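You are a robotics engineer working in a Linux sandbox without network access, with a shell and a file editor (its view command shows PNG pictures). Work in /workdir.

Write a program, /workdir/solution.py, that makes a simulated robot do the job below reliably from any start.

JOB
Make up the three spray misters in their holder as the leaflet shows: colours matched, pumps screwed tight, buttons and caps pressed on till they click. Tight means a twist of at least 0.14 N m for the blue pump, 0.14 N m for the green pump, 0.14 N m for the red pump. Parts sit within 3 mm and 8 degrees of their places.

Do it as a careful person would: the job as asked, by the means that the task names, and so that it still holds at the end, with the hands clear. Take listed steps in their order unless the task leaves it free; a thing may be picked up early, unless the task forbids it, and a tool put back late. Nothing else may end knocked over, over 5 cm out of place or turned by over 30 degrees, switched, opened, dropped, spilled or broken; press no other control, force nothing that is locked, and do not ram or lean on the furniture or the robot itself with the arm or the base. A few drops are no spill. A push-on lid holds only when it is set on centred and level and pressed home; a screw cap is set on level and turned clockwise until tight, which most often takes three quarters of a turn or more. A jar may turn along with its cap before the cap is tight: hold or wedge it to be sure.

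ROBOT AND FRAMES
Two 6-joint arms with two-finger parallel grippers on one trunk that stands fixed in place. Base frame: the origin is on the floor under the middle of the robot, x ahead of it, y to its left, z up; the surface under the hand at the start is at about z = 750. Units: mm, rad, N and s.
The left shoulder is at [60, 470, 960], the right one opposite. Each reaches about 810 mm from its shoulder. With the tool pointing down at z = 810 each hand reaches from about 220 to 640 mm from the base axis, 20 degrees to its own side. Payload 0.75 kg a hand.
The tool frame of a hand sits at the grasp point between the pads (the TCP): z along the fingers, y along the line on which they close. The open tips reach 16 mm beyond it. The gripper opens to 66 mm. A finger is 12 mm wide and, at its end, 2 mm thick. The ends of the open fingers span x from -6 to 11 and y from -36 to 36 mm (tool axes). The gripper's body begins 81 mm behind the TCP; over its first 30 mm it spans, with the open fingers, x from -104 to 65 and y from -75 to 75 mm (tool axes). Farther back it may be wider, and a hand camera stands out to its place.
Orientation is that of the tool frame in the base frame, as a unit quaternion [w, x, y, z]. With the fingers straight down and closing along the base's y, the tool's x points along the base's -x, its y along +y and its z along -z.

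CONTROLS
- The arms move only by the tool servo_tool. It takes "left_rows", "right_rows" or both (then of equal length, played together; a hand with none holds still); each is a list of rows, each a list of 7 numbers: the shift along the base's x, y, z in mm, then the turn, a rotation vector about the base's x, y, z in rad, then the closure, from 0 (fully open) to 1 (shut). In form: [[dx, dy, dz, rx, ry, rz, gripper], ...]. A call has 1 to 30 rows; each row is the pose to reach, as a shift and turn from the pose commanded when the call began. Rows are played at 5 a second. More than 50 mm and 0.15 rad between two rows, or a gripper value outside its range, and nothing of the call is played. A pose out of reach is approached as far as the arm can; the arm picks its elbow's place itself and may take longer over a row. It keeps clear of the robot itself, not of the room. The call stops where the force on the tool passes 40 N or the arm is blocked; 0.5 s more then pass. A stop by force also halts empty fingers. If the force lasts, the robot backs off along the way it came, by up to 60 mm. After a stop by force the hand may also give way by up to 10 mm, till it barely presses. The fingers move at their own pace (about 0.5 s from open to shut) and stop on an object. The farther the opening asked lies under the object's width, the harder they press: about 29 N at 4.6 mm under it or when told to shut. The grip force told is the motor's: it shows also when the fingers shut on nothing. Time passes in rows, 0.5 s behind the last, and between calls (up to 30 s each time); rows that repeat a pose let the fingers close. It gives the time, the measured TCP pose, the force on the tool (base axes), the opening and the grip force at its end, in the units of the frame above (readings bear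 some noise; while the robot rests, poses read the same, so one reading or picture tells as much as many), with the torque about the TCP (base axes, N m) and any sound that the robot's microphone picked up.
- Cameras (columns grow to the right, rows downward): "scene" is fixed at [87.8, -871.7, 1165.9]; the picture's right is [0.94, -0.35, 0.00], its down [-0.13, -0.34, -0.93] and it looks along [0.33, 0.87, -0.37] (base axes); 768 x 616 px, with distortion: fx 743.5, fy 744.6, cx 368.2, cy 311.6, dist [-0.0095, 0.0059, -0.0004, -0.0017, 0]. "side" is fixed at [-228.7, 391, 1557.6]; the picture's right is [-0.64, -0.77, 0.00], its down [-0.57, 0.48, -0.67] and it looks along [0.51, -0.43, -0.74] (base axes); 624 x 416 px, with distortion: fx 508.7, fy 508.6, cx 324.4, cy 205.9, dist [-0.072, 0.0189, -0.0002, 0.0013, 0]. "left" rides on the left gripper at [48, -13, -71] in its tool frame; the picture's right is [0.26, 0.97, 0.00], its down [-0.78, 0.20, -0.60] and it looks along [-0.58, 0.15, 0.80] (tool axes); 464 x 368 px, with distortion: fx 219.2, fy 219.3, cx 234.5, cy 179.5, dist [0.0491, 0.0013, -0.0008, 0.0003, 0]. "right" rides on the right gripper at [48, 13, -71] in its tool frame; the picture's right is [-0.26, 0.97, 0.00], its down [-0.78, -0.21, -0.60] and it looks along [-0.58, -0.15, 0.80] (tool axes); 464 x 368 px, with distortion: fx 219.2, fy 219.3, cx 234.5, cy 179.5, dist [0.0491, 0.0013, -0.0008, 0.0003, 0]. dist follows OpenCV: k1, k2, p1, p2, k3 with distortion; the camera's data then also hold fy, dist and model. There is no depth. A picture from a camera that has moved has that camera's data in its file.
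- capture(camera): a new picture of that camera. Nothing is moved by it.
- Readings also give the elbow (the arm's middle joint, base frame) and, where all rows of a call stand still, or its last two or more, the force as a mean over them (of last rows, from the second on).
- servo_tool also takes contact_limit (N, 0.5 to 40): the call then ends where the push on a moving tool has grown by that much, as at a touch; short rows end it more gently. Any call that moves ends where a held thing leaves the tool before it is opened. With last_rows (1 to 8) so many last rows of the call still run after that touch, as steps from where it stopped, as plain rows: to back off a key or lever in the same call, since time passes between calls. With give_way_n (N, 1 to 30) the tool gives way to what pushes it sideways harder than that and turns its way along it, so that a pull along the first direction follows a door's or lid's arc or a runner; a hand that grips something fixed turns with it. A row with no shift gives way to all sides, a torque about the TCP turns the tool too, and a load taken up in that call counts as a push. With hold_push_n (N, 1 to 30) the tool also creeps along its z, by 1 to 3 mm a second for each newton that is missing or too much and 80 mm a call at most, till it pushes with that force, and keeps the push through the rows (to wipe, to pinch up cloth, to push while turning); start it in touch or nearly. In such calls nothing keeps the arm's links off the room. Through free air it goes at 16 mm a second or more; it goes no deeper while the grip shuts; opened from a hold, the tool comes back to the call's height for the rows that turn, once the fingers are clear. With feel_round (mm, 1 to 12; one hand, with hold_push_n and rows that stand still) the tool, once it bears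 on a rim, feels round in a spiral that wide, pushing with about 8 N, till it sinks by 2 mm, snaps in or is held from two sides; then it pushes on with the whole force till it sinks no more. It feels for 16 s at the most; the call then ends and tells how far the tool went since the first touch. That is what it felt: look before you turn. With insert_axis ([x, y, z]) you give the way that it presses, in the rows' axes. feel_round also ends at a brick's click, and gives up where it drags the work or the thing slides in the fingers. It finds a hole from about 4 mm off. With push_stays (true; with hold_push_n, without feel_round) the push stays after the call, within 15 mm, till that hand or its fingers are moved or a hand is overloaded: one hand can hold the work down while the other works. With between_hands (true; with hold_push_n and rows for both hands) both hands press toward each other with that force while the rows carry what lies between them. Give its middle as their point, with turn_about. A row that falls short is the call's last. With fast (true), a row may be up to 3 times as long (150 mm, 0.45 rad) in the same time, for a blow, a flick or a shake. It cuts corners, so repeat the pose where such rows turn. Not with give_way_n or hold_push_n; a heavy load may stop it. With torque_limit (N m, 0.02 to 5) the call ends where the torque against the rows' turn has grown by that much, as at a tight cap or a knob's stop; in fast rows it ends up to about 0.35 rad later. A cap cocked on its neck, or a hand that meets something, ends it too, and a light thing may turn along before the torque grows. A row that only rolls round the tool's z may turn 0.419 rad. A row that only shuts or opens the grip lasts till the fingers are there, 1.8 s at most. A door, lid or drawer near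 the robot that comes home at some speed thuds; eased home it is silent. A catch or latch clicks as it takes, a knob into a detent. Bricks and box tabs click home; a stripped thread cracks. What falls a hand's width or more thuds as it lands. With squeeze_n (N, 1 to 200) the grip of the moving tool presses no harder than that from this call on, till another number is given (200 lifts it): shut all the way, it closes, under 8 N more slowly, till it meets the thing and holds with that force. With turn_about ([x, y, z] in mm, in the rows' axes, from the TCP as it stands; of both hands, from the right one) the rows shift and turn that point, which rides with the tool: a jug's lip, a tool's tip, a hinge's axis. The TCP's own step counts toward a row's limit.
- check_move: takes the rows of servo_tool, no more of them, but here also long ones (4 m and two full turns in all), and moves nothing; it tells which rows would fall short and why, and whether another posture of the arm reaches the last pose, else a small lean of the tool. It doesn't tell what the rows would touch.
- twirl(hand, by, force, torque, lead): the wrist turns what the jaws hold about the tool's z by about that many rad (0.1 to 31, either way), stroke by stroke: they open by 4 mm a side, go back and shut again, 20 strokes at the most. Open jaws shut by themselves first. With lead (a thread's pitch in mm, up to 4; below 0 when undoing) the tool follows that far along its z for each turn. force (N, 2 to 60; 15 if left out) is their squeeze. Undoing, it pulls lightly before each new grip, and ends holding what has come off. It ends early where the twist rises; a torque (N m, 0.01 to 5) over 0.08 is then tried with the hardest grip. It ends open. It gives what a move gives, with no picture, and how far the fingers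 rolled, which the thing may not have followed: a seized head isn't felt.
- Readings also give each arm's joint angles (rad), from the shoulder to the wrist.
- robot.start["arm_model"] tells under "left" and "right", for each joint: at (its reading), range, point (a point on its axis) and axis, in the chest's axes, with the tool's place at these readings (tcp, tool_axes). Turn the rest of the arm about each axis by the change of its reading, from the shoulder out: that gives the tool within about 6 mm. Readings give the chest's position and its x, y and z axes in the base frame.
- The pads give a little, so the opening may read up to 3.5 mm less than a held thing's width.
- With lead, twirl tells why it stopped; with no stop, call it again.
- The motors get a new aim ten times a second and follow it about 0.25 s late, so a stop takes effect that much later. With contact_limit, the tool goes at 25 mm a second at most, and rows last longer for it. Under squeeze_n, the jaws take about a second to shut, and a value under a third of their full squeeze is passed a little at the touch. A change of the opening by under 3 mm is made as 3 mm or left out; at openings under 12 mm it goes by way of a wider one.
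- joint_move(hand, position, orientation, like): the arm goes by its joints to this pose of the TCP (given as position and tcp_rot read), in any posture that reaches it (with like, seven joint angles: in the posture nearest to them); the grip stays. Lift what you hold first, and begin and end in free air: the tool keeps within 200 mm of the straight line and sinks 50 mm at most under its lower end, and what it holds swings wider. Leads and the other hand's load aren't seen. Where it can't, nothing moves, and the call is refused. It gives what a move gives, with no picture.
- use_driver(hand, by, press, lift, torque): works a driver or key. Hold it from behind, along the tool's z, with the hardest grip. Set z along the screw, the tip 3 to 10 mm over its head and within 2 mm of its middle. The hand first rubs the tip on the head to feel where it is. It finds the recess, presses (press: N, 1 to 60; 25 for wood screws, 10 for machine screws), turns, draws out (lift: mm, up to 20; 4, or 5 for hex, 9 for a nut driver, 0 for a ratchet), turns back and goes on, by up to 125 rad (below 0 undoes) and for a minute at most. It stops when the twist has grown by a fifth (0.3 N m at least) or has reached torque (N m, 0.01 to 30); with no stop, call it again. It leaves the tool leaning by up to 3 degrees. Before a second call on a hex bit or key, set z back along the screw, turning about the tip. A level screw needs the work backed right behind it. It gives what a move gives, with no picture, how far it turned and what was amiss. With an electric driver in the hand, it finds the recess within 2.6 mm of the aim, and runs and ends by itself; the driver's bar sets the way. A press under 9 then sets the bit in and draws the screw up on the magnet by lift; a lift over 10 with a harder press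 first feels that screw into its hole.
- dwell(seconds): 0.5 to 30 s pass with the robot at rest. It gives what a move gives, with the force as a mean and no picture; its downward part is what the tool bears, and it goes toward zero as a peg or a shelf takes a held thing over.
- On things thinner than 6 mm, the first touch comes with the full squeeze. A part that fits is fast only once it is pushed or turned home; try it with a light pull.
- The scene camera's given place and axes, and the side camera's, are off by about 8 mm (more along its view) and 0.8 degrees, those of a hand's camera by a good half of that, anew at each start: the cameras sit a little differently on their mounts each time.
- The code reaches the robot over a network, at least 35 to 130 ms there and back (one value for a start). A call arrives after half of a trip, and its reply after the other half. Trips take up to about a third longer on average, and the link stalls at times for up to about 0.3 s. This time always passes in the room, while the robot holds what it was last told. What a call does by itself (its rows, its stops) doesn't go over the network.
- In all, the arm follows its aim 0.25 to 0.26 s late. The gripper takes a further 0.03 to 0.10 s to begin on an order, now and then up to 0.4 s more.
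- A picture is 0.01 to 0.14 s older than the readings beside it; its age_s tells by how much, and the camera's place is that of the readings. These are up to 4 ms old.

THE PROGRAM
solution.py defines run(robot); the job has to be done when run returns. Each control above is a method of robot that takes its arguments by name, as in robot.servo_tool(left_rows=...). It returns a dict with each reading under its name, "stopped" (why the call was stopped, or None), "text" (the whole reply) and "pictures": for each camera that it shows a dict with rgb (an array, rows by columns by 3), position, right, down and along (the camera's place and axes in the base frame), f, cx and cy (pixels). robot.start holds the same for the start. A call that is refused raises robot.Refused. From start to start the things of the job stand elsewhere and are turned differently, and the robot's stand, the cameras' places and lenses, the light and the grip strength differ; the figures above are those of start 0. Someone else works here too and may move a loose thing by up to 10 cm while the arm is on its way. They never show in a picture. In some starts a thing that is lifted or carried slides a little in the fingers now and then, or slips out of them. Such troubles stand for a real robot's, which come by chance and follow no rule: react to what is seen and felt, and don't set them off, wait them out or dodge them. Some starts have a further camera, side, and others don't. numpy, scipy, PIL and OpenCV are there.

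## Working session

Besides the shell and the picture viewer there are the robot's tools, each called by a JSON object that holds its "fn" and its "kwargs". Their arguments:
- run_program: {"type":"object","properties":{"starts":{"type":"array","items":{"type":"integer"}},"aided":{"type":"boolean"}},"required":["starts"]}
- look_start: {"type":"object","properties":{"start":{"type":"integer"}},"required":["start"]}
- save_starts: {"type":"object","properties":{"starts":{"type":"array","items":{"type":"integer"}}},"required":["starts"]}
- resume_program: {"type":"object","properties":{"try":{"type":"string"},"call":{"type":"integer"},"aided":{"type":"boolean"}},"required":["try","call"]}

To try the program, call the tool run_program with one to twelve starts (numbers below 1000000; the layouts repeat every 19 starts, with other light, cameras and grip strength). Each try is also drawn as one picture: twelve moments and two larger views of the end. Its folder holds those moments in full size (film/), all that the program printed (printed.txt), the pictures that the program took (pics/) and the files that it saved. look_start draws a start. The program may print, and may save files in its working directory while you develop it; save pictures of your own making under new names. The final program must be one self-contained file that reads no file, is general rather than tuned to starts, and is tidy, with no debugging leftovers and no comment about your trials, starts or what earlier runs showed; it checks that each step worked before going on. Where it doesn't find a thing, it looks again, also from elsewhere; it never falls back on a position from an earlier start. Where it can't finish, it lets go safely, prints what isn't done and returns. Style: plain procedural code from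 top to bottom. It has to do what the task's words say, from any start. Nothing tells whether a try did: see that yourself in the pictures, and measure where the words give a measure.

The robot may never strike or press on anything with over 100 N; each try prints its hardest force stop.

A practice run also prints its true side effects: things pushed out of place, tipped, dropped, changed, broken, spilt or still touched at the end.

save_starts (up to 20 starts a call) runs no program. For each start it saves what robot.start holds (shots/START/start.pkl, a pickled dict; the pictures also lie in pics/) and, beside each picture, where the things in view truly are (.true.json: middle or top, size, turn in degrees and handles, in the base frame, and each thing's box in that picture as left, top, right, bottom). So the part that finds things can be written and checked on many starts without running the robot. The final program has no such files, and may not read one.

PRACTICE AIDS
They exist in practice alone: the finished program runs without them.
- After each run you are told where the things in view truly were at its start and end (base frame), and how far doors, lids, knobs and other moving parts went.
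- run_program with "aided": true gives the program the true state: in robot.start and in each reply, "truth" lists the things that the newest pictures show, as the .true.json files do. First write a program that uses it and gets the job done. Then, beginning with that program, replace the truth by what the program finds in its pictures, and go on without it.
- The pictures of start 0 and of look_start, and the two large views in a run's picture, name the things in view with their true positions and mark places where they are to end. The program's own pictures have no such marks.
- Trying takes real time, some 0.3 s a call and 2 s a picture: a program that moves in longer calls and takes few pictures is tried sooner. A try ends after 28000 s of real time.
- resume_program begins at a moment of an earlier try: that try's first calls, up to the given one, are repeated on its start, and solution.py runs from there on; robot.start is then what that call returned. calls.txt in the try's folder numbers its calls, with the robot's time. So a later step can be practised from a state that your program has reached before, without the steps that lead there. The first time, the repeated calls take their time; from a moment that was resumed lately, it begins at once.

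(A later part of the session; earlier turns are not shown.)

{"fn": "run_program", "kwargs": {"starts": [57,58,59,60,61,63,64,66,68,70,72,75], "aided": true}}

```text
start 57: the program ran to its end; ended at 1450 s after 1241 calls; force stops 0; side effects: none; picture: runs/030_start57/film.png
truly, at the start (base frame, mm): bottle holder middle [334.0, -25.0, 767.0], turned -71.0 degrees; blue bottle middle [417.0, 227.0, 814.0], turned -85.0 degrees; blue neck ring middle [322.0, 308.0, 758.0], turned -93.0 degrees; dip tube middle [437.0, -297.0, 818.0], turned -89.0 degrees; green bottle middle [426.0, 378.0, 814.0], turned -99.0 degrees; green neck ring middle [318.0, 238.0, 758.0], turned -93.0 degrees; dip tube middle [439.0, -357.0, 818.0], turned -89.0 degrees; red bottle middle [421.0, 302.0, 814.0], turned -90.0 degrees; red neck ring middle [326.0, 378.0, 758.0], turned -93.0 degrees; dip tube middle [440.0, -417.0, 818.0], turned -89.0 degrees; blue pump middle [382.0, -288.0, 772.0], turned -89.0 degrees; spray button middle [334.0, -290.0, 761.0], turned -89.0 degrees; dust cap middle [291.0, -313.0, 769.0], turned -89.0 degrees; green pump middle [386.0, -428.0, 772.0], turned -89.0 degrees; spray button middle [336.0, -350.0, 761.0], turned -89.0 degrees; dust cap middle [292.0, -373.0, 769.0], turned -89.0 degrees
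truly, at the end (base frame, mm): bottle holder middle [334.0, -25.0, 767.0], turned -71.0 degrees; blue bottle middle [306.0, 71.0, 822.0], turned -72.0 degrees; blue neck ring middle [306.0, 71.0, 860.0], turned -118.0 degrees; dip tube middle [306.0, 71.0, 827.0], turned -57.0 degrees; green bottle middle [338.0, -24.0, 822.0], turned -71.0 degrees; green neck ring middle [339.0, -24.0, 860.0], turned -104.0 degrees; dip tube middle [339.0, -24.0, 827.0], turned -51.0 degrees; red bottle middle [372.0, -117.0, 822.0], turned -73.0 degrees; red neck ring middle [373.0, -118.0, 860.0], turned -151.0 degrees; dip tube middle [372.0, -118.0, 827.0], turned -43.0 degrees; blue pump middle [306.0, 71.0, 886.0], turned -39.0 degrees; spray button middle [372.0, -117.0, 905.0], turned -76.0 degrees; dust cap middle [306.0, 71.0, 902.0], turned -53.0 degrees; green pump middle [338.0, -24.0, 886.0], turned -36.0 degrees; spray button middle [338.0, -24.0, 905.0], turned -36.0 degrees; dust cap middle [338.0, -24.0, 902.0], turned -49.0 degrees
The three misters are made up.
calls 1241 real 1823

start 58: the program ran to its end; ended at 1516 s after 1298 calls; force stops 0; side effects: none; picture: runs/030_start58/film.png
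truly, at the start (base frame, mm): bottle holder middle [434.0, 24.0, 767.0], turned 102.0 degrees; blue bottle middle [463.0, 282.0, 814.0], turned -77.0 degrees; blue neck ring middle [357.0, 349.0, 758.0], turned -85.0 degrees; dip tube middle [490.0, -260.0, 818.0], turned -92.0 degrees; green bottle middle [449.0, 434.0, 814.0], turned -91.0 degrees; green neck ring middle [363.0, 279.0, 758.0], turned -85.0 degrees; dip tube middle [488.0, -320.0, 818.0], turned -92.0 degrees; red bottle middle [456.0, 358.0, 814.0], turned -82.0 degrees; red neck ring middle [350.0, 418.0, 758.0], turned -85.0 degrees; dip tube middle [486.0, -380.0, 818.0], turned -92.0 degrees; blue pump middle [435.0, -248.0, 772.0], turned -92.0 degrees; spray button middle [387.0, -247.0, 761.0], turned -92.0 degrees; dust cap middle [343.0, -267.0, 769.0], turned -92.0 degrees; green pump middle [430.0, -388.0, 772.0], turned -92.0 degrees; spray button middle [385.0, -307.0, 761.0], turned -92.0 degrees; dust cap middle [340.0, -327.0, 769.0], turned -92.0 degrees
truly, at the end (base frame, mm): bottle holder middle [331.0, -20.0, 767.0], turned 123.0 degrees; blue bottle middle [382.0, -106.0, 822.0], turned -58.0 degrees; blue neck ring middle [382.0, -107.0, 860.0], turned -125.0 degrees; dip tube middle [272.0, 61.0, 827.0], turned -71.0 degrees; green bottle middle [326.0, -23.0, 822.0], turned -58.0 degrees; green neck ring middle [327.0, -23.0, 860.0], turned -117.0 degrees; dip tube middle [326.0, -23.0, 827.0], turned -46.0 degrees; red bottle middle [271.0, 61.0, 822.0], turned -57.0 degrees; red neck ring middle [272.0, 61.0, 860.0], turned -142.0 degrees; dip tube middle [382.0, -107.0, 827.0], turned -64.0 degrees; blue pump middle [382.0, -106.0, 886.0], turned -41.0 degrees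; spray button middle [271.0, 61.0, 905.0], turned 176.0 degrees; dust cap middle [271.0, 61.0, 902.0], turned -66.0 degrees; green pump middle [326.0, -23.0, 886.0], turned -36.0 degrees; spray button middle [326.0, -23.0, 905.0], turned -56.0 degrees; dust cap middle [326.0, -23.0, 902.0], turned -67.0 degrees
blue ring: it is not where it was
red button: the arm has fallen short
The three misters are made up.
calls 1298 real 1761

start 59: the program ran to its end; ended at 1490 s after 1284 calls; force stops 0; side effects: none; picture: runs/030_start59/film.png
truly, at the start (base frame, mm): bottle holder middle [419.0, -28.0, 767.0], turned 124.0 degrees; blue bottle middle [473.0, 212.0, 814.0], turned -84.0 degrees; blue neck ring middle [375.0, 292.0, 758.0], turned -92.0 degrees; dip tube middle [495.0, -301.0, 818.0], turned -93.0 degrees; green bottle middle [478.0, 364.0, 814.0], turned -98.0 degrees; green neck ring middle [373.0, 222.0, 758.0], turned -92.0 degrees; dip tube middle [492.0, -361.0, 818.0], turned -93.0 degrees; red bottle middle [475.0, 288.0, 814.0], turned -89.0 degrees; red neck ring middle [378.0, 361.0, 758.0], turned -92.0 degrees; dip tube middle [489.0, -421.0, 818.0], turned -93.0 degrees; blue pump middle [440.0, -288.0, 772.0], turned -93.0 degrees; spray button middle [392.0, -286.0, 761.0], turned -93.0 degrees; dust cap middle [347.0, -306.0, 769.0], turned -93.0 degrees; green pump middle [433.0, -428.0, 772.0], turned -93.0 degrees; spray button middle [389.0, -346.0, 761.0], turned -93.0 degrees; dust cap middle [344.0, -366.0, 769.0], turned -93.0 degrees
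truly, at the end (base frame, mm): bottle holder middle [375.0, -57.0, 767.0], turned 124.0 degrees; blue bottle middle [427.0, -143.0, 822.0], turned -57.0 degrees; blue neck ring middle [427.0, -144.0, 860.0], turned -141.0 degrees; dip tube middle [314.0, 22.0, 827.0], turned -35.0 degrees; green bottle middle [371.0, -59.0, 822.0], turned 124.0 degrees; green neck ring middle [370.0, -58.0, 860.0], turned -119.0 degrees; dip tube middle [371.0, -59.0, 827.0], turned -63.0 degrees; red bottle middle [314.0, 22.0, 822.0], turned -57.0 degrees; red neck ring middle [314.0, 22.0, 860.0], turned -140.0 degrees; dip tube middle [427.0, -143.0, 827.0], turned -70.0 degrees; blue pump middle [427.0, -143.0, 886.0], turned -39.0 degrees; spray button middle [427.0, -143.0, 905.0], turned -79.0 degrees; dust cap middle [314.0, 22.0, 902.0], turned -57.0 degrees; green pump middle [371.0, -59.0, 886.0], turned -46.0 degrees; spray button middle [371.0, -59.0, 905.0], turned -22.0 degrees; dust cap middle [371.0, -59.0, 902.0], turned -63.0 degrees
The three misters are made up.
calls 1284 real 1789

start 60: the program ran to its end; ended at 1872 s after 1552 calls; force stops 0; side effects: none; picture: runs/030_start60/film.png
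truly, at the start (base frame, mm): bottle holder middle [486.0, -103.0, 767.0], turned 35.0 degrees; blue bottle middle [567.0, 187.0, 814.0], turned -77.0 degrees; blue neck ring middle [461.0, 255.0, 758.0], turned -85.0 degrees; dip tube middle [603.0, -323.0, 818.0], turned -94.0 degrees; green bottle middle [555.0, 338.0, 814.0], turned -91.0 degrees; green neck ring middle [467.0, 185.0, 758.0], turned -85.0 degrees; dip tube middle [599.0, -382.0, 818.0], turned -94.0 degrees; red bottle middle [561.0, 263.0, 814.0], turned -82.0 degrees; red neck ring middle [455.0, 324.0, 758.0], turned -85.0 degrees; dip tube middle [595.0, -442.0, 818.0], turned -94.0 degrees; blue pump middle [549.0, -309.0, 772.0], turned -94.0 degrees; spray button middle [501.0, -305.0, 761.0], turned -94.0 degrees; dust cap middle [456.0, -324.0, 769.0], turned -94.0 degrees; green pump middle [539.0, -448.0, 772.0], turned -94.0 degrees; spray button middle [497.0, -365.0, 761.0], turned -94.0 degrees; dust cap middle [451.0, -384.0, 769.0], turned -94.0 degrees
truly, at the end (base frame, mm): bottle holder middle [362.0, -128.0, 767.0], turned 87.0 degrees; blue bottle middle [352.0, -227.0, 822.0], turned -93.0 degrees; blue neck ring middle [352.0, -227.0, 860.0], turned -129.0 degrees; dip tube middle [361.0, -28.0, 827.0], turned -62.0 degrees; green bottle middle [357.0, -127.0, 822.0], turned -94.0 degrees; green neck ring middle [358.0, -127.0, 860.0], turned -107.0 degrees; dip tube middle [358.0, -128.0, 827.0], turned -13.0 degrees; red bottle middle [361.0, -28.0, 822.0], turned -93.0 degrees; red neck ring middle [362.0, -28.0, 860.0], turned -126.0 degrees; dip tube middle [351.0, -227.0, 827.0], turned -53.0 degrees; blue pump middle [352.0, -227.0, 886.0], turned -47.0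 degrees; spray button middle [352.0, -227.0, 905.0], turned -74.0 degrees; dust cap middle [361.0, -28.0, 902.0], turned -58.0 degrees; green pump middle [357.0, -127.0, 886.0], turned -45.0 degrees; spray button middle [361.0, -28.0, 905.0], turned -45.0 degrees; dust cap middle [357.0, -127.0, 902.0], turned -58.0 degrees
The three misters are made up.
calls 1552 real 2052

start 61: the program ran to its end; ended at 1503 s after 1256 calls; force stops 0; side effects: none; picture: runs/030_start61/film.png
truly, at the start (base frame, mm): bottle holder middle [382.0, -30.0, 767.0], turned 150.0 degrees; blue bottle middle [449.0, 184.0, 814.0], turned -80.0 degrees; blue neck ring middle [346.0, 255.0, 758.0], turned -88.0 degrees; dip tube middle [485.0, -271.0, 818.0], turned -94.0 degrees; green bottle middle [442.0, 336.0, 814.0], turned -94.0 degrees; green neck ring middle [349.0, 185.0, 758.0], turned -88.0 degrees; dip tube middle [481.0, -331.0, 818.0], turned -94.0 degrees; red bottle middle [446.0, 260.0, 814.0], turned -85.0 degrees; red neck ring middle [343.0, 325.0, 758.0], turned -88.0 degrees; dip tube middle [477.0, -391.0, 818.0], turned -94.0 degrees; blue pump middle [430.0, -258.0, 772.0], turned -94.0 degrees; spray button middle [382.0, -255.0, 761.0], turned -94.0 degrees; dust cap middle [337.0, -274.0, 769.0], turned -94.0 degrees; green pump middle [422.0, -398.0, 772.0], turned -94.0 degrees; spray button middle [379.0, -315.0, 761.0], turned -94.0 degrees; dust cap middle [333.0, -334.0, 769.0], turned -94.0 degrees
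truly, at the end (base frame, mm): bottle holder middle [356.0, -76.0, 767.0], turned 149.0 degrees; blue bottle middle [439.0, -133.0, 822.0], turned -32.0 degrees; blue neck ring middle [438.0, -134.0, 860.0], turned -152.0 degrees; dip tube middle [439.0, -133.0, 827.0], turned -80.0 degrees; green bottle middle [353.0, -81.0, 822.0], turned 147.0 degrees; green neck ring middle [353.0, -82.0, 860.0], turned -106.0 degrees; dip tube middle [353.0, -81.0, 827.0], turned -68.0 degrees; red bottle middle [268.0, -29.0, 822.0], turned 147.0 degrees; red neck ring middle [268.0, -28.0, 860.0], turned -134.0 degrees; dip tube middle [268.0, -29.0, 827.0], turned -49.0 degrees; blue pump middle [439.0, -133.0, 886.0], turned -46.0 degrees; spray button middle [353.0, -81.0, 905.0], turned -71.0 degrees; dust cap middle [439.0, -133.0, 902.0], turned -84.0 degrees; green pump middle [353.0, -81.0, 886.0], turned -49.0 degrees; spray button middle [439.0, -133.0, 905.0], turned -87.0 degrees; dust cap middle [353.0, -81.0, 902.0], turned -69.0 degrees
The three misters are made up.
calls 1256 real 1765

start 63: the program ran to its end; ended at 1580 s after 1328 calls; force stops 0; side effects: none; picture: runs/030_start63/film.png
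truly, at the start (base frame, mm): bottle holder middle [396.0, -73.0, 767.0], turned -102.0 degrees; blue bottle middle [472.0, 176.0, 814.0], turned -85.0 degrees; blue neck ring middle [376.0, 257.0, 758.0], turned -93.0 degrees; dip tube middle [483.0, -372.0, 818.0], turned -95.0 degrees; green bottle middle [480.0, 328.0, 814.0], turned -99.0 degrees; green neck ring middle [373.0, 187.0, 758.0], turned -93.0 degrees; dip tube middle [477.0, -432.0, 818.0], turned -95.0 degrees; red bottle middle [476.0, 252.0, 814.0], turned -90.0 degrees; red neck ring middle [380.0, 327.0, 758.0], turned -93.0 degrees; dip tube middle [472.0, -491.0, 818.0], turned -95.0 degrees; blue pump middle [429.0, -357.0, 772.0], turned -95.0 degrees; spray button middle [381.0, -353.0, 761.0], turned -95.0 degrees; dust cap middle [335.0, -371.0, 769.0], turned -95.0 degrees; green pump middle [416.0, -496.0, 772.0], turned -95.0 degrees; spray button middle [376.0, -412.0, 761.0], turned -95.0 degrees; dust cap middle [330.0, -430.0, 769.0], turned -95.0 degrees
truly, at the end (base frame, mm): bottle holder middle [332.0, -79.0, 767.0], turned -78.0 degrees; blue bottle middle [316.0, 20.0, 822.0], turned -80.0 degrees; blue neck ring middle [315.0, 20.0, 860.0], turned -121.0 degrees; dip tube middle [315.0, 19.0, 827.0], turned -59.0 degrees; green bottle middle [337.0, -78.0, 822.0], turned -80.0 degrees; green neck ring middle [337.0, -78.0, 860.0], turned -105.0 degrees; dip tube middle [337.0, -77.0, 827.0], turned -43.0 degrees; red bottle middle [358.0, -175.0, 822.0], turned -80.0 degrees; red neck ring middle [359.0, -176.0, 860.0], turned -156.0 degrees; blue pump middle [316.0, 20.0, 886.0], turned -20.0 degrees; spray button middle [316.0, 20.0, 905.0], turned -52.0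 degrees; dust cap middle [316.0, 20.0, 902.0], turned -56.0 degrees; green pump middle [337.0, -78.0, 886.0], turned -31.0 degrees; spray button middle [337.0, -78.0, 905.0], turned -31.0 degrees; dust cap middle [358.0, -175.0, 902.0], turned -63.0 degrees; red pump middle [358.0, -175.0, 886.0], turned -45.0 degrees
green cap: it is not where it was
The three misters are made up.
calls 1328 real 1818

start 64: the program ran to its end; ended at 1747 s after 1393 calls; force stops 0; side effects: none; picture: runs/030_start64/film.png
truly, at the start (base frame, mm): bottle holder middle [454.0, -107.0, 767.0], turned -84.0 degrees; blue bottle middle [524.0, 126.0, 814.0], turned -84.0 degrees; blue neck ring middle [427.0, 206.0, 758.0], turned -92.0 degrees; dip tube middle [532.0, -390.0, 818.0], turned -93.0 degrees; green bottle middle [530.0, 278.0, 814.0], turned -98.0 degrees; green neck ring middle [424.0, 136.0, 758.0], turned -92.0 degrees; dip tube middle [529.0, -450.0, 818.0], turned -93.0 degrees; red bottle middle [527.0, 202.0, 814.0], turned -89.0 degrees; red neck ring middle [430.0, 276.0, 758.0], turned -92.0 degrees; dip tube middle [525.0, -510.0, 818.0], turned -93.0 degrees; blue pump middle [478.0, -377.0, 772.0], turned -93.0 degrees; spray button middle [430.0, -374.0, 761.0], turned -93.0 degrees; dust cap middle [385.0, -394.0, 769.0], turned -93.0 degrees; green pump middle [470.0, -517.0, 772.0], turned -93.0 degrees; spray button middle [427.0, -434.0, 761.0], turned -93.0 degrees; dust cap middle [381.0, -453.0, 769.0], turned -93.0 degrees
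truly, at the end (base frame, mm): bottle holder middle [366.0, -110.0, 767.0], turned -74.0 degrees; blue bottle middle [343.0, -12.0, 822.0], turned -75.0 degrees; blue neck ring middle [344.0, -12.0, 860.0], turned -117.0 degrees; dip tube middle [344.0, -12.0, 827.0], turned -50.0 degrees; green bottle middle [371.0, -108.0, 822.0], turned -76.0 degrees; green neck ring middle [371.0, -109.0, 860.0], turned -126.0 degrees; dip tube middle [371.0, -109.0, 827.0], turned -57.0 degrees; red bottle middle [399.0, -204.0, 822.0], turned -75.0 degrees; red neck ring middle [399.0, -204.0, 860.0], turned -150.0 degrees; dip tube middle [399.0, -204.0, 827.0], turned -55.0 degrees; blue pump middle [343.0, -12.0, 886.0], turned -33.0 degrees; spray button middle [343.0, -12.0, 905.0], turned -44.0 degrees; dust cap middle [343.0, -12.0, 902.0], turned -52.0 degrees; green pump middle [371.0, -108.0, 886.0], turned -51.0 degrees; spray button middle [371.0, -108.0, 905.0], turned -40.0 degrees; dust cap middle [399.0, -204.0, 902.0], turned -62.0 degrees
green cap: it is not where it was
The three misters are made up.
calls 1393 real 1905

start 66: the program ran to its end; ended at 1581 s after 1351 calls; force stops 0; side effects: none; picture: runs/030_start66/film.png
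truly, at the start (base frame, mm): bottle holder middle [343.0, -5.0, 767.0], turned -131.0 degrees; blue bottle middle [420.0, 267.0, 814.0], turned -80.0 degrees; blue neck ring middle [317.0, 339.0, 758.0], turned -88.0 degrees; dip tube middle [426.0, -232.0, 818.0], turned -87.0 degrees; green bottle middle [414.0, 419.0, 814.0], turned -94.0 degrees; green neck ring middle [320.0, 269.0, 758.0], turned -88.0 degrees; dip tube middle [429.0, -291.0, 818.0], turned -87.0 degrees; red bottle middle [417.0, 343.0, 814.0], turned -85.0 degrees; red neck ring middle [314.0, 409.0, 758.0], turned -88.0 degrees; dip tube middle [432.0, -351.0, 818.0], turned -87.0 degrees; blue pump middle [370.0, -224.0, 772.0], turned -87.0 degrees; spray button middle [322.0, -227.0, 761.0], turned -87.0 degrees; dust cap middle [280.0, -251.0, 769.0], turned -87.0 degrees; green pump middle [378.0, -364.0, 772.0], turned -87.0 degrees; spray button middle [325.0, -287.0, 761.0], turned -87.0 degrees; dust cap middle [283.0, -311.0, 769.0], turned -87.0 degrees
truly, at the end (base frame, mm): bottle holder middle [243.0, -5.0, 767.0], turned -94.0 degrees; blue bottle middle [254.0, 94.0, 822.0], turned -95.0 degrees; blue neck ring middle [254.0, 94.0, 860.0], turned -120.0 degrees; green bottle middle [248.0, -5.0, 822.0], turned -93.0 degrees; green neck ring middle [249.0, -5.0, 860.0], turned -122.0 degrees; red bottle middle [242.0, -105.0, 822.0], turned -94.0 degrees; red neck ring middle [242.0, -104.0, 860.0], turned -156.0 degrees; dip tube middle [241.0, -105.0, 827.0], turned -39.0 degrees; blue pump middle [254.0, 94.0, 886.0], turned -29.0 degrees; spray button middle [242.0, -105.0, 905.0], turned -71.0 degrees; dust cap middle [242.0, -105.0, 902.0], turned -64.0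 degrees; green pump middle [248.0, -5.0, 886.0], turned -29.0 degrees; spray button middle [248.0, -5.0, 905.0], turned -49.0 degrees; dust cap middle [254.0, 94.0, 902.0], turned -54.0 degrees; red pump middle [242.0, -105.0, 886.0], turned -25.0 degrees; spray button middle [254.0, 94.0, 905.0], turned -63.0 degrees
The three misters are made up.
calls 1351 real 1970

start 68: the program ran to its end; ended at 1690 s after 1429 calls; force stops 0; side effects: none; picture: runs/030_start68/film.png
truly, at the start (base frame, mm): bottle holder middle [369.0, -67.0, 767.0], turned -96.0 degrees; blue bottle middle [414.0, 161.0, 814.0], turned -84.0 degrees; blue neck ring middle [316.0, 240.0, 758.0], turned -92.0 degrees; dip tube middle [442.0, -385.0, 818.0], turned -97.0 degrees; green bottle middle [418.0, 313.0, 814.0], turned -98.0 degrees; green neck ring middle [314.0, 170.0, 758.0], turned -92.0 degrees; dip tube middle [434.0, -445.0, 818.0], turned -97.0 degrees; red bottle middle [416.0, 237.0, 814.0], turned -89.0 degrees; red neck ring middle [318.0, 310.0, 758.0], turned -92.0 degrees; dip tube middle [426.0, -504.0, 818.0], turned -97.0 degrees; blue pump middle [389.0, -368.0, 772.0], turned -97.0 degrees; spray button middle [341.0, -362.0, 761.0], turned -97.0 degrees; dust cap middle [294.0, -378.0, 769.0], turned -97.0 degrees; green pump middle [370.0, -507.0, 772.0], turned -97.0 degrees; spray button middle [333.0, -422.0, 761.0], turned -97.0 degrees; dust cap middle [287.0, -438.0, 769.0], turned -97.0 degrees
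truly, at the end (base frame, mm): bottle holder middle [338.0, -72.0, 767.0], turned -85.0 degrees; blue bottle middle [335.0, 29.0, 822.0], turned -85.0 degrees; blue neck ring middle [335.0, 28.0, 860.0], turned -109.0 degrees; dip tube middle [335.0, 28.0, 827.0], turned -34.0 degrees; green bottle middle [343.0, -71.0, 822.0], turned -86.0 degrees; green neck ring middle [343.0, -71.0, 860.0], turned -99.0 degrees; dip tube middle [344.0, -71.0, 827.0], turned -48.0 degrees; red bottle middle [352.0, -172.0, 822.0], turned -86.0 degrees; red neck ring middle [352.0, -172.0, 860.0], turned -133.0 degrees; dip tube middle [352.0, -172.0, 827.0], turned -51.0 degrees; blue pump middle [335.0, 29.0, 886.0], turned -22.0 degrees; spray button middle [343.0, -71.0, 905.0], turned -71.0 degrees; dust cap middle [343.0, -71.0, 902.0], turned -68.0 degrees; green pump middle [343.0, -71.0, 886.0], turned -38.0 degrees; spray button middle [335.0, 29.0, 905.0], turned -33.0 degrees; dust cap middle [335.0, 29.0, 902.0], turned -38.0 degrees
red pump: it is not where it was
The three misters are made up.
calls 1429 real 2104

start 70: the program ran to its end; ended at 1751 s after 1499 calls; force stops 0; side effects: none; picture: runs/030_start70/film.png
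truly, at the start (base frame, mm): bottle holder middle [474.0, 96.0, 767.0], turned -105.0 degrees; blue bottle middle [533.0, 335.0, 814.0], turned -82.0 degrees; blue neck ring middle [434.0, 412.0, 758.0], turned -90.0 degrees; dip tube middle [525.0, -174.0, 818.0], turned -88.0 degrees; green bottle middle [534.0, 487.0, 814.0], turned -96.0 degrees; green neck ring middle [433.0, 342.0, 758.0], turned -90.0 degrees; dip tube middle [527.0, -234.0, 818.0], turned -88.0 degrees; red bottle middle [534.0, 411.0, 814.0], turned -87.0 degrees; red neck ring middle [434.0, 482.0, 758.0], turned -90.0 degrees; dip tube middle [529.0, -294.0, 818.0], turned -88.0 degrees; blue pump middle [469.0, -166.0, 772.0], turned -88.0 degrees; spray button middle [421.0, -168.0, 761.0], turned -88.0 degrees; dust cap middle [378.0, -191.0, 769.0], turned -88.0 degrees; green pump middle [474.0, -306.0, 772.0], turned -88.0 degrees; spray button middle [423.0, -228.0, 761.0], turned -88.0 degrees; dust cap middle [380.0, -251.0, 769.0], turned -88.0 degrees
truly, at the end (base frame, mm): bottle holder middle [305.0, -51.0, 767.0], turned -106.0 degrees; blue bottle middle [337.0, 44.0, 822.0], turned -107.0 degrees; blue neck ring middle [337.0, 43.0, 860.0], turned -136.0 degrees; dip tube middle [336.0, 45.0, 827.0], turned -80.0 degrees; green bottle middle [310.0, -52.0, 822.0], turned -106.0 degrees; green neck ring middle [311.0, -51.0, 860.0], turned -133.0 degrees; dip tube middle [311.0, -51.0, 827.0], turned -49.0 degrees; red bottle middle [284.0, -148.0, 822.0], turned -106.0 degrees; red neck ring middle [284.0, -148.0, 860.0], turned -160.0 degrees; dip tube middle [284.0, -148.0, 827.0], turned -54.0 degrees; blue pump middle [337.0, 44.0, 886.0], turned -39.0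 degrees; spray button middle [337.0, 44.0, 905.0], turned -70.0 degrees; dust cap middle [337.0, 44.0, 902.0], turned -111.0 degrees; green pump middle [310.0, -52.0, 886.0], turned -42.0 degrees; spray button middle [310.0, -52.0, 905.0], turned -64.0 degrees; dust cap middle [310.0, -52.0, 902.0], turned -63.0 degrees
The three misters are made up.
calls 1499 real 1972

start 72: the program ran to its end; ended at 1518 s after 1298 calls; force stops 0; side effects: none; picture: runs/030_start72/film.png
truly, at the start (base frame, mm): bottle holder middle [407.0, 94.0, 767.0], turned 131.0 degrees; blue bottle middle [464.0, 316.0, 814.0], turned -80.0 degrees; blue neck ring middle [361.0, 388.0, 758.0], turned -88.0 degrees; dip tube middle [486.0, -174.0, 818.0], turned -89.0 degrees; green bottle middle [458.0, 468.0, 814.0], turned -94.0 degrees; green neck ring middle [364.0, 318.0, 758.0], turned -88.0 degrees; dip tube middle [488.0, -234.0, 818.0], turned -89.0 degrees; red bottle middle [461.0, 392.0, 814.0], turned -85.0 degrees; red neck ring middle [358.0, 458.0, 758.0], turned -88.0 degrees; dip tube middle [489.0, -294.0, 818.0], turned -89.0 degrees; blue pump middle [431.0, -166.0, 772.0], turned -89.0 degrees; spray button middle [383.0, -166.0, 761.0], turned -89.0 degrees; dust cap middle [340.0, -189.0, 769.0], turned -89.0 degrees; green pump middle [434.0, -306.0, 772.0], turned -89.0 degrees; spray button middle [384.0, -226.0, 761.0], turned -89.0 degrees; dust cap middle [341.0, -249.0, 769.0], turned -89.0 degrees
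truly, at the end (base frame, mm): bottle holder middle [312.0, 35.0, 767.0], turned 130.0 degrees; blue bottle middle [373.0, -44.0, 822.0], turned -50.0 degrees; blue neck ring middle [373.0, -44.0, 860.0], turned -130.0 degrees; dip tube middle [244.0, 107.0, 827.0], turned -64.0 degrees; green bottle middle [309.0, 32.0, 822.0], turned 129.0 degrees; green neck ring middle [309.0, 31.0, 860.0], turned -126.0 degrees; red bottle middle [244.0, 108.0, 822.0], turned -51.0 degrees; red neck ring middle [244.0, 107.0, 860.0], turned -154.0 degrees; dip tube middle [373.0, -44.0, 827.0], turned -60.0 degrees; blue pump middle [373.0, -44.0, 886.0], turned -26.0 degrees; spray button middle [244.0, 108.0, 905.0], turned -66.0 degrees; dust cap middle [244.0, 108.0, 902.0], turned -69.0 degrees; green pump middle [309.0, 32.0, 886.0], turned -30.0 degrees; spray button middle [309.0, 32.0, 905.0], turned -66.0 degrees; dust cap middle [309.0, 32.0, 902.0], turned -61.0 degrees; red pump middle [244.0, 108.0, 886.0], turned -29.0 degrees
The three misters are made up.
calls 1298 real 2048

start 75: the program ran to its end; ended at 1846 s after 1451 calls; force stops 0; side effects: none; picture: runs/030_start75/film.png
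truly, at the start (base frame, mm): bottle holder middle [360.0, 7.0, 767.0], turned -127.0 degrees; blue bottle middle [416.0, 263.0, 814.0], turned -84.0 degrees; blue neck ring middle [319.0, 341.0, 758.0], turned -92.0 degrees; dip tube middle [438.0, -241.0, 818.0], turned -91.0 degrees; green bottle middle [421.0, 415.0, 814.0], turned -98.0 degrees; green neck ring middle [317.0, 271.0, 758.0], turned -92.0 degrees; dip tube middle [437.0, -301.0, 818.0], turned -91.0 degrees; red bottle middle [419.0, 339.0, 814.0], turned -89.0 degrees; red neck ring middle [321.0, 411.0, 758.0], turned -92.0 degrees; dip tube middle [436.0, -361.0, 818.0], turned -91.0 degrees; blue pump middle [383.0, -230.0, 772.0], turned -91.0 degrees; spray button middle [335.0, -229.0, 761.0], turned -91.0 degrees; dust cap middle [290.0, -251.0, 769.0], turned -91.0 degrees; green pump middle [380.0, -370.0, 772.0], turned -91.0 degrees; spray button middle [334.0, -289.0, 761.0], turned -91.0 degrees; dust cap middle [289.0, -311.0, 769.0], turned -91.0 degrees
truly, at the end (base frame, mm): bottle holder middle [302.0, -8.0, 767.0], turned -56.0 degrees; blue bottle middle [251.0, 78.0, 822.0], turned -57.0 degrees; blue neck ring middle [250.0, 77.0, 860.0], turned -128.0 degrees; dip tube middle [251.0, 78.0, 827.0], turned -41.0 degrees; green bottle middle [306.0, -6.0, 822.0], turned 122.0 degrees; green neck ring middle [307.0, -6.0, 860.0], turned -116.0 degrees; dip tube middle [306.0, -5.0, 827.0], turned -40.0 degrees; red bottle middle [361.0, -89.0, 822.0], turned -58.0 degrees; red neck ring middle [362.0, -90.0, 860.0], turned -155.0 degrees; dip tube middle [362.0, -89.0, 827.0], turned -74.0 degrees; blue pump middle [251.0, 78.0, 886.0], turned -21.0 degrees; spray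 button middle [251.0, 78.0, 905.0], turned -71.0 degrees; dust cap middle [361.0, -89.0, 902.0], turned -80.0 degrees; green pump middle [306.0, -6.0, 886.0], turned -54.0 degrees; spray button middle [306.0, -6.0, 905.0], turned -70.0 degrees; dust cap middle [306.0, -6.0, 902.0], turned -62.0 degrees
The three misters are made up.
calls 1451 real 2159
```

```bash
cd /workdir; cp -r src src_v6; python dev/stats.py 030; grep -hE "SETBACK|TEXT|PIVOT|TRUTH.*-> .* [1-9][0-9]$" runs/030_start*/log.txt | cut -c1-250
```

```text
bot 48 first-try 45 others [('59', '[48]', 0.0, 3), ('60', '[413]', 8.0, 2), ('61', '[185]', 0.0, 2)]
    gate miss rms [0.53 0.98] max [1.5 3.1] bias  
rin 49 first-try 43 others [('57', '[236]', 0.0, 2), ('58', '[290]', 0.0, 0), ('61', '[320]', 16.0, 2), ('66', '[269]', 16.0, 2), ('72', '[223]', 16.0, 4), ('72', '[349]', 0.0, 2)]
    gate miss rms [0.58 0.42] max [1.7 0.9] bias [-0.29  0.24 -0.4 ] [0.47 0.56 0.47]
tub 36 first-try 36 others []
    gate miss rms [0.92 1.  ] max [3.1 2.7] bias [1.04 0.08 0.12] [0.73 0.76 0.87]
pum 37 first-try 30 others [('57', '[706]', 0.0, 2), ('63', '[641]', 0.0, 2), ('68', '[597]', 0.0, 2), ('68', '[727]', 0.0, 7), ('68', '[1001]', 0.0, 0), ('72', '[886]', 0.0, 2), ('75', '[889]', 0.0, 3)]
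    gate miss rms [0.65 0.44] max [2.2 1.1] bias [ 0.22  0.25 -0.25] [0.48 0.41 0.68]
but 36 first-try 34 others [('66', '[994]', 0.0, 3), ('70', '[1248]', 0.0, 3)]
    gate miss rms [0.48 0.44] max [1.2 1. ] bias [-0.47  0.3  -0.18] [0.65 0.59 0.7 ]
cap 38 first-try 34 others [('57', '[1076]', 16.0, 2), ('63', '[1210]', 0.0, 0), ('64', '[1273]', 0.0, 0), ('66', '[1175]', 0.0, 3)]
    gate miss rms [0.85 0.66] max [2.1 1.9] bias [ 0.18  0.1  -0.97] [0.63 0.45 0.71]
tilt 0.0 2516 jerk sd 1.51 >2.5: 0.064
tilt 8.0 400 jerk sd 1.97 >2.5: 0.148
tilt 16.0 438 jerk sd 2.49 >2.5: 0.178
tilt 22.0 4 jerk sd 2.05 >2.5: 0.25
[46] PIVOT botR 0.6628242074927954 0.8105507517607611 [-0.8 -0.8  2.3  1.1 -0.6  0.4]
[1206] PIVOT cap 0.5753968253968254 0.6485882884283267 [ -1.    0.3  -3.7   1.  -10.6   1.2]
[1210] PIVOT cap 0.5344827586206896 0.6048063128281691 [ 1.7 -0.2  2.3 -1.  10.3  0. ]
[294] SETBACK blue ring it is not where it was
[1053] TEXT servo_tool t: 1254.8 right hand out of reach, approached as far as the arm can: row 2 (row 2: the arm is stretched; short by 5.0 mm and 0.017 rad)
[1054] SETBACK red button the arm has fallen short
[1263] PIVOT cap 0.6946564885496184 0.7223524519689501 [-1.6 -0.1  0.7  0.4 -2.1 -0.6]
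[1267] PIVOT cap 0.6115702479338843 0.6085756435356529 [ 1.5  0.2 -1.3 -0.1  1.8  0.2]
[1200] PIVOT cap 0.6468531468531469 0.6804064028664123 [ 0.6  0.1 -0.9  1.2  0.8 -0.7]
[1247] PIVOT cap 0.6699346405228758 0.8032535146841124 [ 0.5  0.1 -1.   1.   0.8 -0.6]
[1113] PIVOT cap 0.6666666666666667 0.7672239879073657 [-1.2  0.  -2.7 -0.4 -4.3  0. ]
[1215] SETBACK green cap it is not where it was
[1125] PIVOT but 0.6666666666666666 0.770612097952136 [ 0.5  0.   1.1  0.1 11.8 -0.2]
[1277] SETBACK green cap it is not where it was
[243] PIVOT botB 0.5823863636363635 0.7962680519983503 [-0.6 -0.4  0.6  0.4 -0.8  0.9]
[1059] PIVOT but 0.6923076923076923 0.770612097952136 [-0.2 -0.2  2.7 -0.1 11.6  0.1]
[1006] SETBACK red pump it is not where it was
[1391] PIVOT cap 0.5916030534351144 0.7099720795104192 [-2.1 -0.   0.7  0.2 -3.  -0.9]
[394] TRUTH green neck ring [310.  32. 887.] 1 -> [308.  34. 902.] 15
[394] PIVOT rinG 0.3125 0.6559181469282042 [ 1.3  0.  -1.   0.1 15.7 -0.2]
[319] PIVOT botR 0.6772334293948126 0.8778565547473999 [-0.6  0.6  1.9 -0.7 -0.7 -0.9]
[796] PIVOT pumB 0.5625 0.619528024488034 [-0.4  0.   0.1  0.2 -1.9 -0.3]
```

View /workdir/runs/030_start70/film.png

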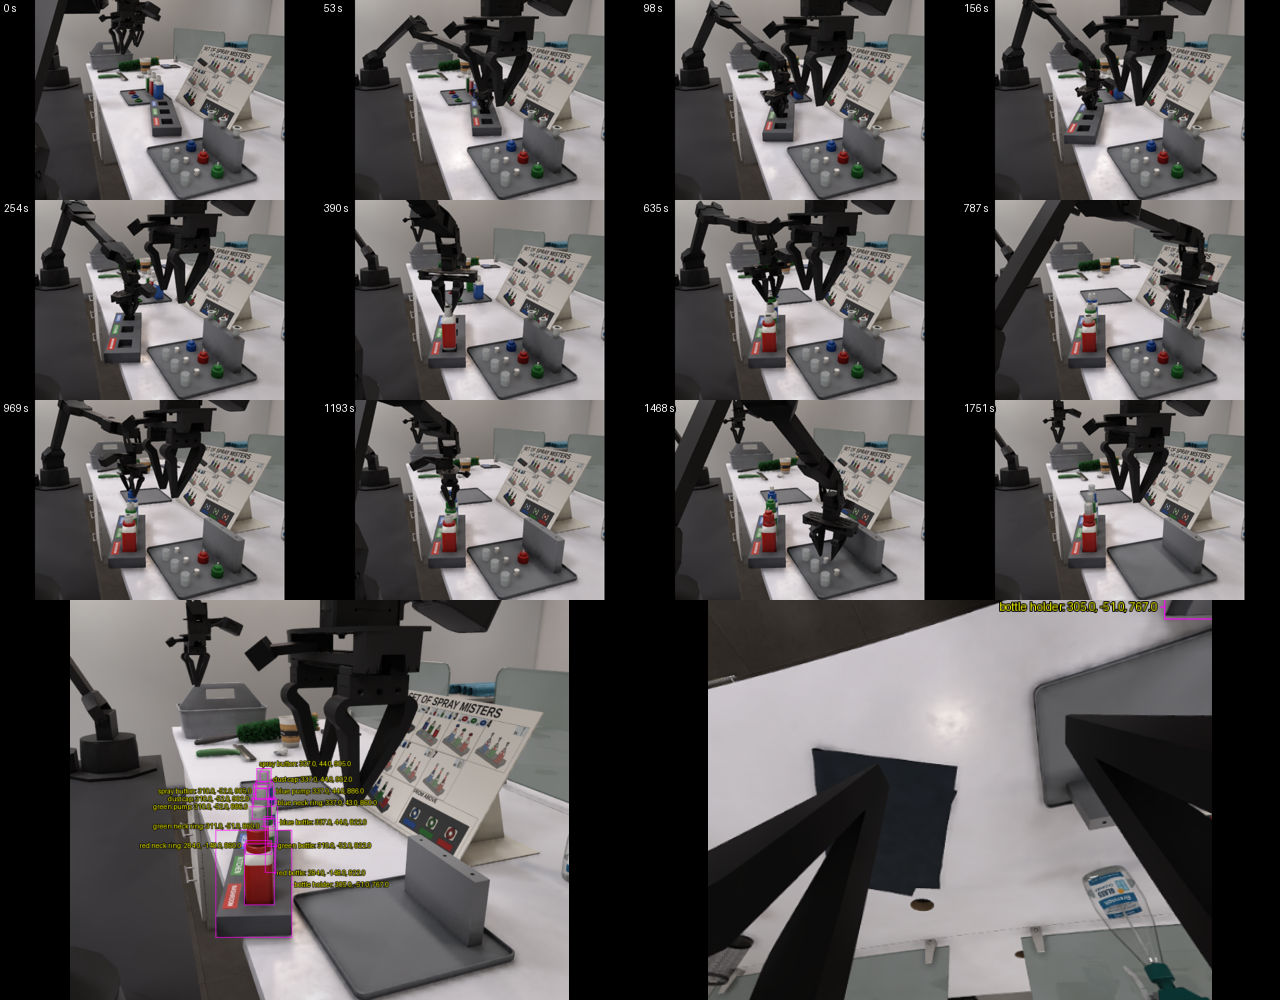

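```bash
cd /workdir; grep -E "haul|HOOKED|HOLDER|DRAG" runs/030_start70/log.txt | cut -c1-150 | head -48; for s in 58 59 60 61 63 64 66 68 70 72 75; do echo $s $(grep -E "HOOKED" runs/030_start$s/log.txt | head -1 | grep -oE '\[[-0-9. ]+\]' | sed -n 2p) $(grep HOLDER runs/030_start$s/log.txt | sed -E 's/.*HOLDER (\[[^]]*\]).*/\1/' | tr -s ' '); done
```

```text
[22] DRAG left [  0.    5.   32.3 -51. ] 524 [617.8]
[36] HOOKED [ 479.5   92.8 -106.6] to [ 431.1   81.2 -107.2] ([474.0, 96.0, 767.0], -105.0, 0, [750.0, 784.0])
[36]    haul -0.4 [ 0.3  0.3  0.1 -0.  -0.1 -0.2] [ 0.8 -0.1  2.2] [ 0.  -2.5 -2.3]
[37]    haul 5.1 [-5.8  2.2 -8.3  0.3  0.1  0.4] [ 9.7 -6.3  1.1] [-3.3 -7.   6.2]
[38]    haul 6.4 [-7.3  3.3 -7.3  0.1 -0.1  1.1] [14.8 -8.8 -1.4] [-10.5 -13.8   9.5]
[39]    haul 9.3 [-10.4   3.3  -6.1   0.4   0.1   0.8] [15.5 -6.7 -4. ] [-16.1 -20.7  11.6]
[40]    haul 15.1 [-15.8   1.1  -4.3   0.4  -0.    0.2] [15.5 -4.7 -2.3] [-19.4 -26.   11.9]
[41]    haul 19.9 [-20.   -1.9  -2.9   0.4  -0.1  -0.1] [13.9 -2.2 -2.2] [-24.1 -29.6  10.8]
[42]    haul 26.0 [-25.5  -4.8  -1.6  -0.   -0.2   0.5] [14.3 -2.1 -1.2] [-27.9 -31.2   9.5]
[43]    haul 33.5 [-32.6  -7.5  -0.2  -0.4  -0.1   0.2] [15.9 -2.7  0.5] [-30.5 -31.4   8.1]
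[44]    haul 41.9 [-40.7 -10.    1.2  -0.   -0.5  -0.1] [14.5 -1.6  0.9] [-32.3 -30.8   6.6]
[45]    haul 51.5 [-50.  -12.4   2.5  -0.1  -0.1   0.2] [13.9 -1.  -0.8] [-33.  -29.7   5.3]
[46]    haul 64.0 [-62.2 -15.    2.6   0.    0.1  -0.5] [14.7 -1.5  1.8] [-30.7 -28.2   5.1]
[51] HOLDER [ 430.8   86.4 -107.7] 0.9968652037617555 ([425.0, 90.0, 767.0], -107.0, 0, [750.0, 784.0])
[51] DRAG left [  0.    5.   32.3 -51. ] 408 [495.2]
[64] HOOKED [ 431.    86.3 -107.6] to [ 382.    75.6 -108.3] ([425.0, 90.0, 767.0], -107.0, 0, [750.0, 784.0])
[64]    haul 0.7 [-1.   0.9 -0.3  0.4  0.3  0.2] [-1.9  2.3  1.8] [ 3.2 -2.6 -0.9]
[65]    haul 6.5 [-6.8  0.4 -7.1  0.5  0.3  0.1] [ 6.6 -6.   1. ] [-0.3 -5.6  5.9]
[66]    haul 7.2 [-7.7  1.3 -6.4 -0.1 -0.3  0.9] [11.8 -8.8 -2.5] [ -8.7 -10.5   8.2]
[67]    haul 10.4 [-11.1   2.4  -5.2   0.1  -0.2   0.9] [11.7 -6.4 -2.3] [-14.4 -16.4   9.5]
[68]    haul 13.1 [-13.8   1.7  -4.2   0.3  -0.1   0.4] [13.3 -4.3 -4. ] [-20.7 -22.2   9.7]
[69]    haul 17.2 [-17.5  -0.3  -3.2   0.3   0.    0.5] [13.1 -2.8 -1.1] [-26.  -26.5   8.9]
[70]    haul 24.7 [-24.5  -3.6  -1.1  -0.2  -0.3   0.1] [12.9 -0.5  2.6] [-28.4 -28.2   6.8]
[71]    haul 31.5 [-30.9  -6.2  -0.1  -0.2  -0.2   0.1] [11.2 -2.8 -0.9] [-31.6 -28.9   5.8]
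[72]    haul 39.7 [-38.6  -8.9   1.1   0.2  -0.2   0.2] [13.7 -1.2  0.3] [-33.8 -28.2   4.6]
[73]    haul 49.7 [-48.5 -10.9   2.1   0.   -0.1  -0.1] [13.2 -0.2  1.9] [-33.9 -27.1   3.6]
[74]    haul 59.0 [-57.6 -12.6   2.7   0.1   0.   -0.2] [15.4 -1.4  0.7] [-34.7 -26.6   2.9]
[75]    haul 63.4 [-62.  -13.3   3.4  -0.1  -0.1   0.6] [14.5 -0.6  2.1] [-36.  -26.7   2.3]
[80] HOLDER [ 383.2   82.1 -109.9] 0.9968553459119497 ([378.0, 85.0, 767.0], -109.0, 0, [750.0, 784.0])
[80] DRAG left [  0.    5.   16.3 -56. ] 203 [287.9]
[94] HOOKED [ 383.2   82.1 -109.9] to [ 333.4   86.3 -110.2] ([378.0, 85.0, 767.0], -109.0, 0, [750.0, 784.0])
[94]    haul 0.2 [-0.2  0.3 -0.1 -0.1  0.  -0.1] [-1.5  1.3  1.3] [ 0.6 -3.9 -2.6]
[95]    haul 6.7 [-6.5  2.7 -6.3  0.3  0.3  0.2] [ 7.  -5.5  1.1] [-3.  -5.9  3.6]
[96]    haul 9.2 [-8.8  4.8 -5.4 -0.3 -0.2  1. ] [11.2 -8.5 -2.4] [-10.7  -9.2   5. ]
[97]    haul 13.9 [-13.4   6.3  -4.2   0.1  -0.4   0.6] [13.5 -7.  -2.2] [-16.4 -13.7   5.2]
[98]    haul 18.1 [-17.6   6.4  -3.2   0.3  -0.3   0.3] [14.  -4.  -1.6] [-22.6 -17.7   4.4]
[99]    haul 23.8 [-23.4   6.5  -2.2   0.1  -0.2   0.3] [14.5 -3.2 -0.2] [-27.4 -21.3   3.4]
[100]    haul 29.9 [-29.5   5.3  -1.3  -0.   -0.2   0.5] [12.9 -0.3  1.7] [-31.8 -23.2   2.5]
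[101]    haul 39.4 [-39.3   2.9  -0.2   0.1   0.1  -0.1] [13.3 -0.5  0.8] [-32.4 -21.9   1.5]
[102]    haul 55.0 [-55.1   1.4  -0.2   0.1   0.2  -0.9] [12.4 -2.   1.1] [-26.4 -18.3   1.4]
[103]    haul 65.9 [-66.1   1.3  -0.2  -0.3  -0.1  -0.3] [10.  -1.6 -0.3] [-23.1 -13.7   1.3]
[108] HOLDER [ 328.3   84.4 -111.8] 0.9800664451827242 ([323.0, 86.0, 767.0], -111.0, 0, [750.0, 784.0])
[108] DRAG left [-100.     5.   -34.1  -12.7] 184 [245.9]
[123] HOOKED [ 328.4   84.5 -111.7] to [ 303.1   42.6 -108.2] ([323.0, 86.0, 767.0], -111.0, 0, [750.0, 784.0])
[123]    haul -0.3 [ 0.3  0.2  0.6 -0.4 -0.1 -0.3] [-0.1 -0.7  2.4] [-0.2 -2.3 -5.2]
[124]    haul 9.4 [-8.9 -5.1 -3.3  0.5  0.5  0.3] [-4.5  3.7  0.2] [ 2.9 -4.9 -1.4]
[125]    haul 14.1 [-10.4  -9.8  -3.4   0.8   0.4   0. ] [-7.7 10.3  6.9] [  1.7 -10.7  -1.3]
[126]    haul 14.3 [-10.2 -10.2  -3.3   0.8   0.3   0.5] [-8.1 17.9 11.3] [ -2.6 -19.9  -1.3]
58 [440.3 23.6 102.1] [393. -5.3 101.3] [362.4 -8.8 112.9] [337.6 -21.6 123.2]
59 [421.6 -33.5 123.7] [377.4 -62.4 123.5]
60 [ 491.8 -109.3 34.3] [ 454.4 -141.3 37.2] [ 450.9 -153.6 40.3] [ 407.2 -151.1 50. ] [ 382.8 -135.3 60.9] [ 353. -123.3 72.4] [ 378.8 -141.8 82.5] [ 366.8 -136.6 86.9]
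61 [390.9 -29.6 149.9] [365.2 -75.5 148.5]
63 [ 401.5 -64.3 -100.5] [372.9 -59.6 -89.2] [338.5 -70.4 -76.7]
64 [ 457.8 -118.1 -85.3] [ 404.3 -119.2 -87.2] [ 371. -123. -74.4]
66 [ 345.2 -4.4 -130.7] [ 331.2 21.8 -119.9] [ 297. 22.9 -108.8] [268.4 32.4 -97.3] [246.9 -5.3 -93.2]
68 [376.2 -64.9 -95.1] [347.1 -71.6 -83.9]
70 [ 479.5 92.8 -106.6] [ 430.8 86.4 -107.7] [ 383.2 82.1 -109.9] [ 328.3 84.4 -111.8] [ 298.5 38.7 -111.4] [ 295.1 -11. -109. ] [ 300.5 -24.6 -107.1] [ 301.6 -41.9 -109.1] [ 306.8 -54. -107.2]
72 [414.2 94.7 130.3] [363.5 67.8 133.2] [319.5 39.1 130.2]
75 [ 367.1 3.7 -127.3] [ 330.6 -5.5 -120.8] [ 304.8 11.1 -108.7] [285.8 33.9 -99.6] [310.2 27.3 -90.6] [340.9 19.1 -80.2] [352.3 23.7 -75.4] [326.6 10.7 -64.7] [308.6 -13.1 -56.9]
```

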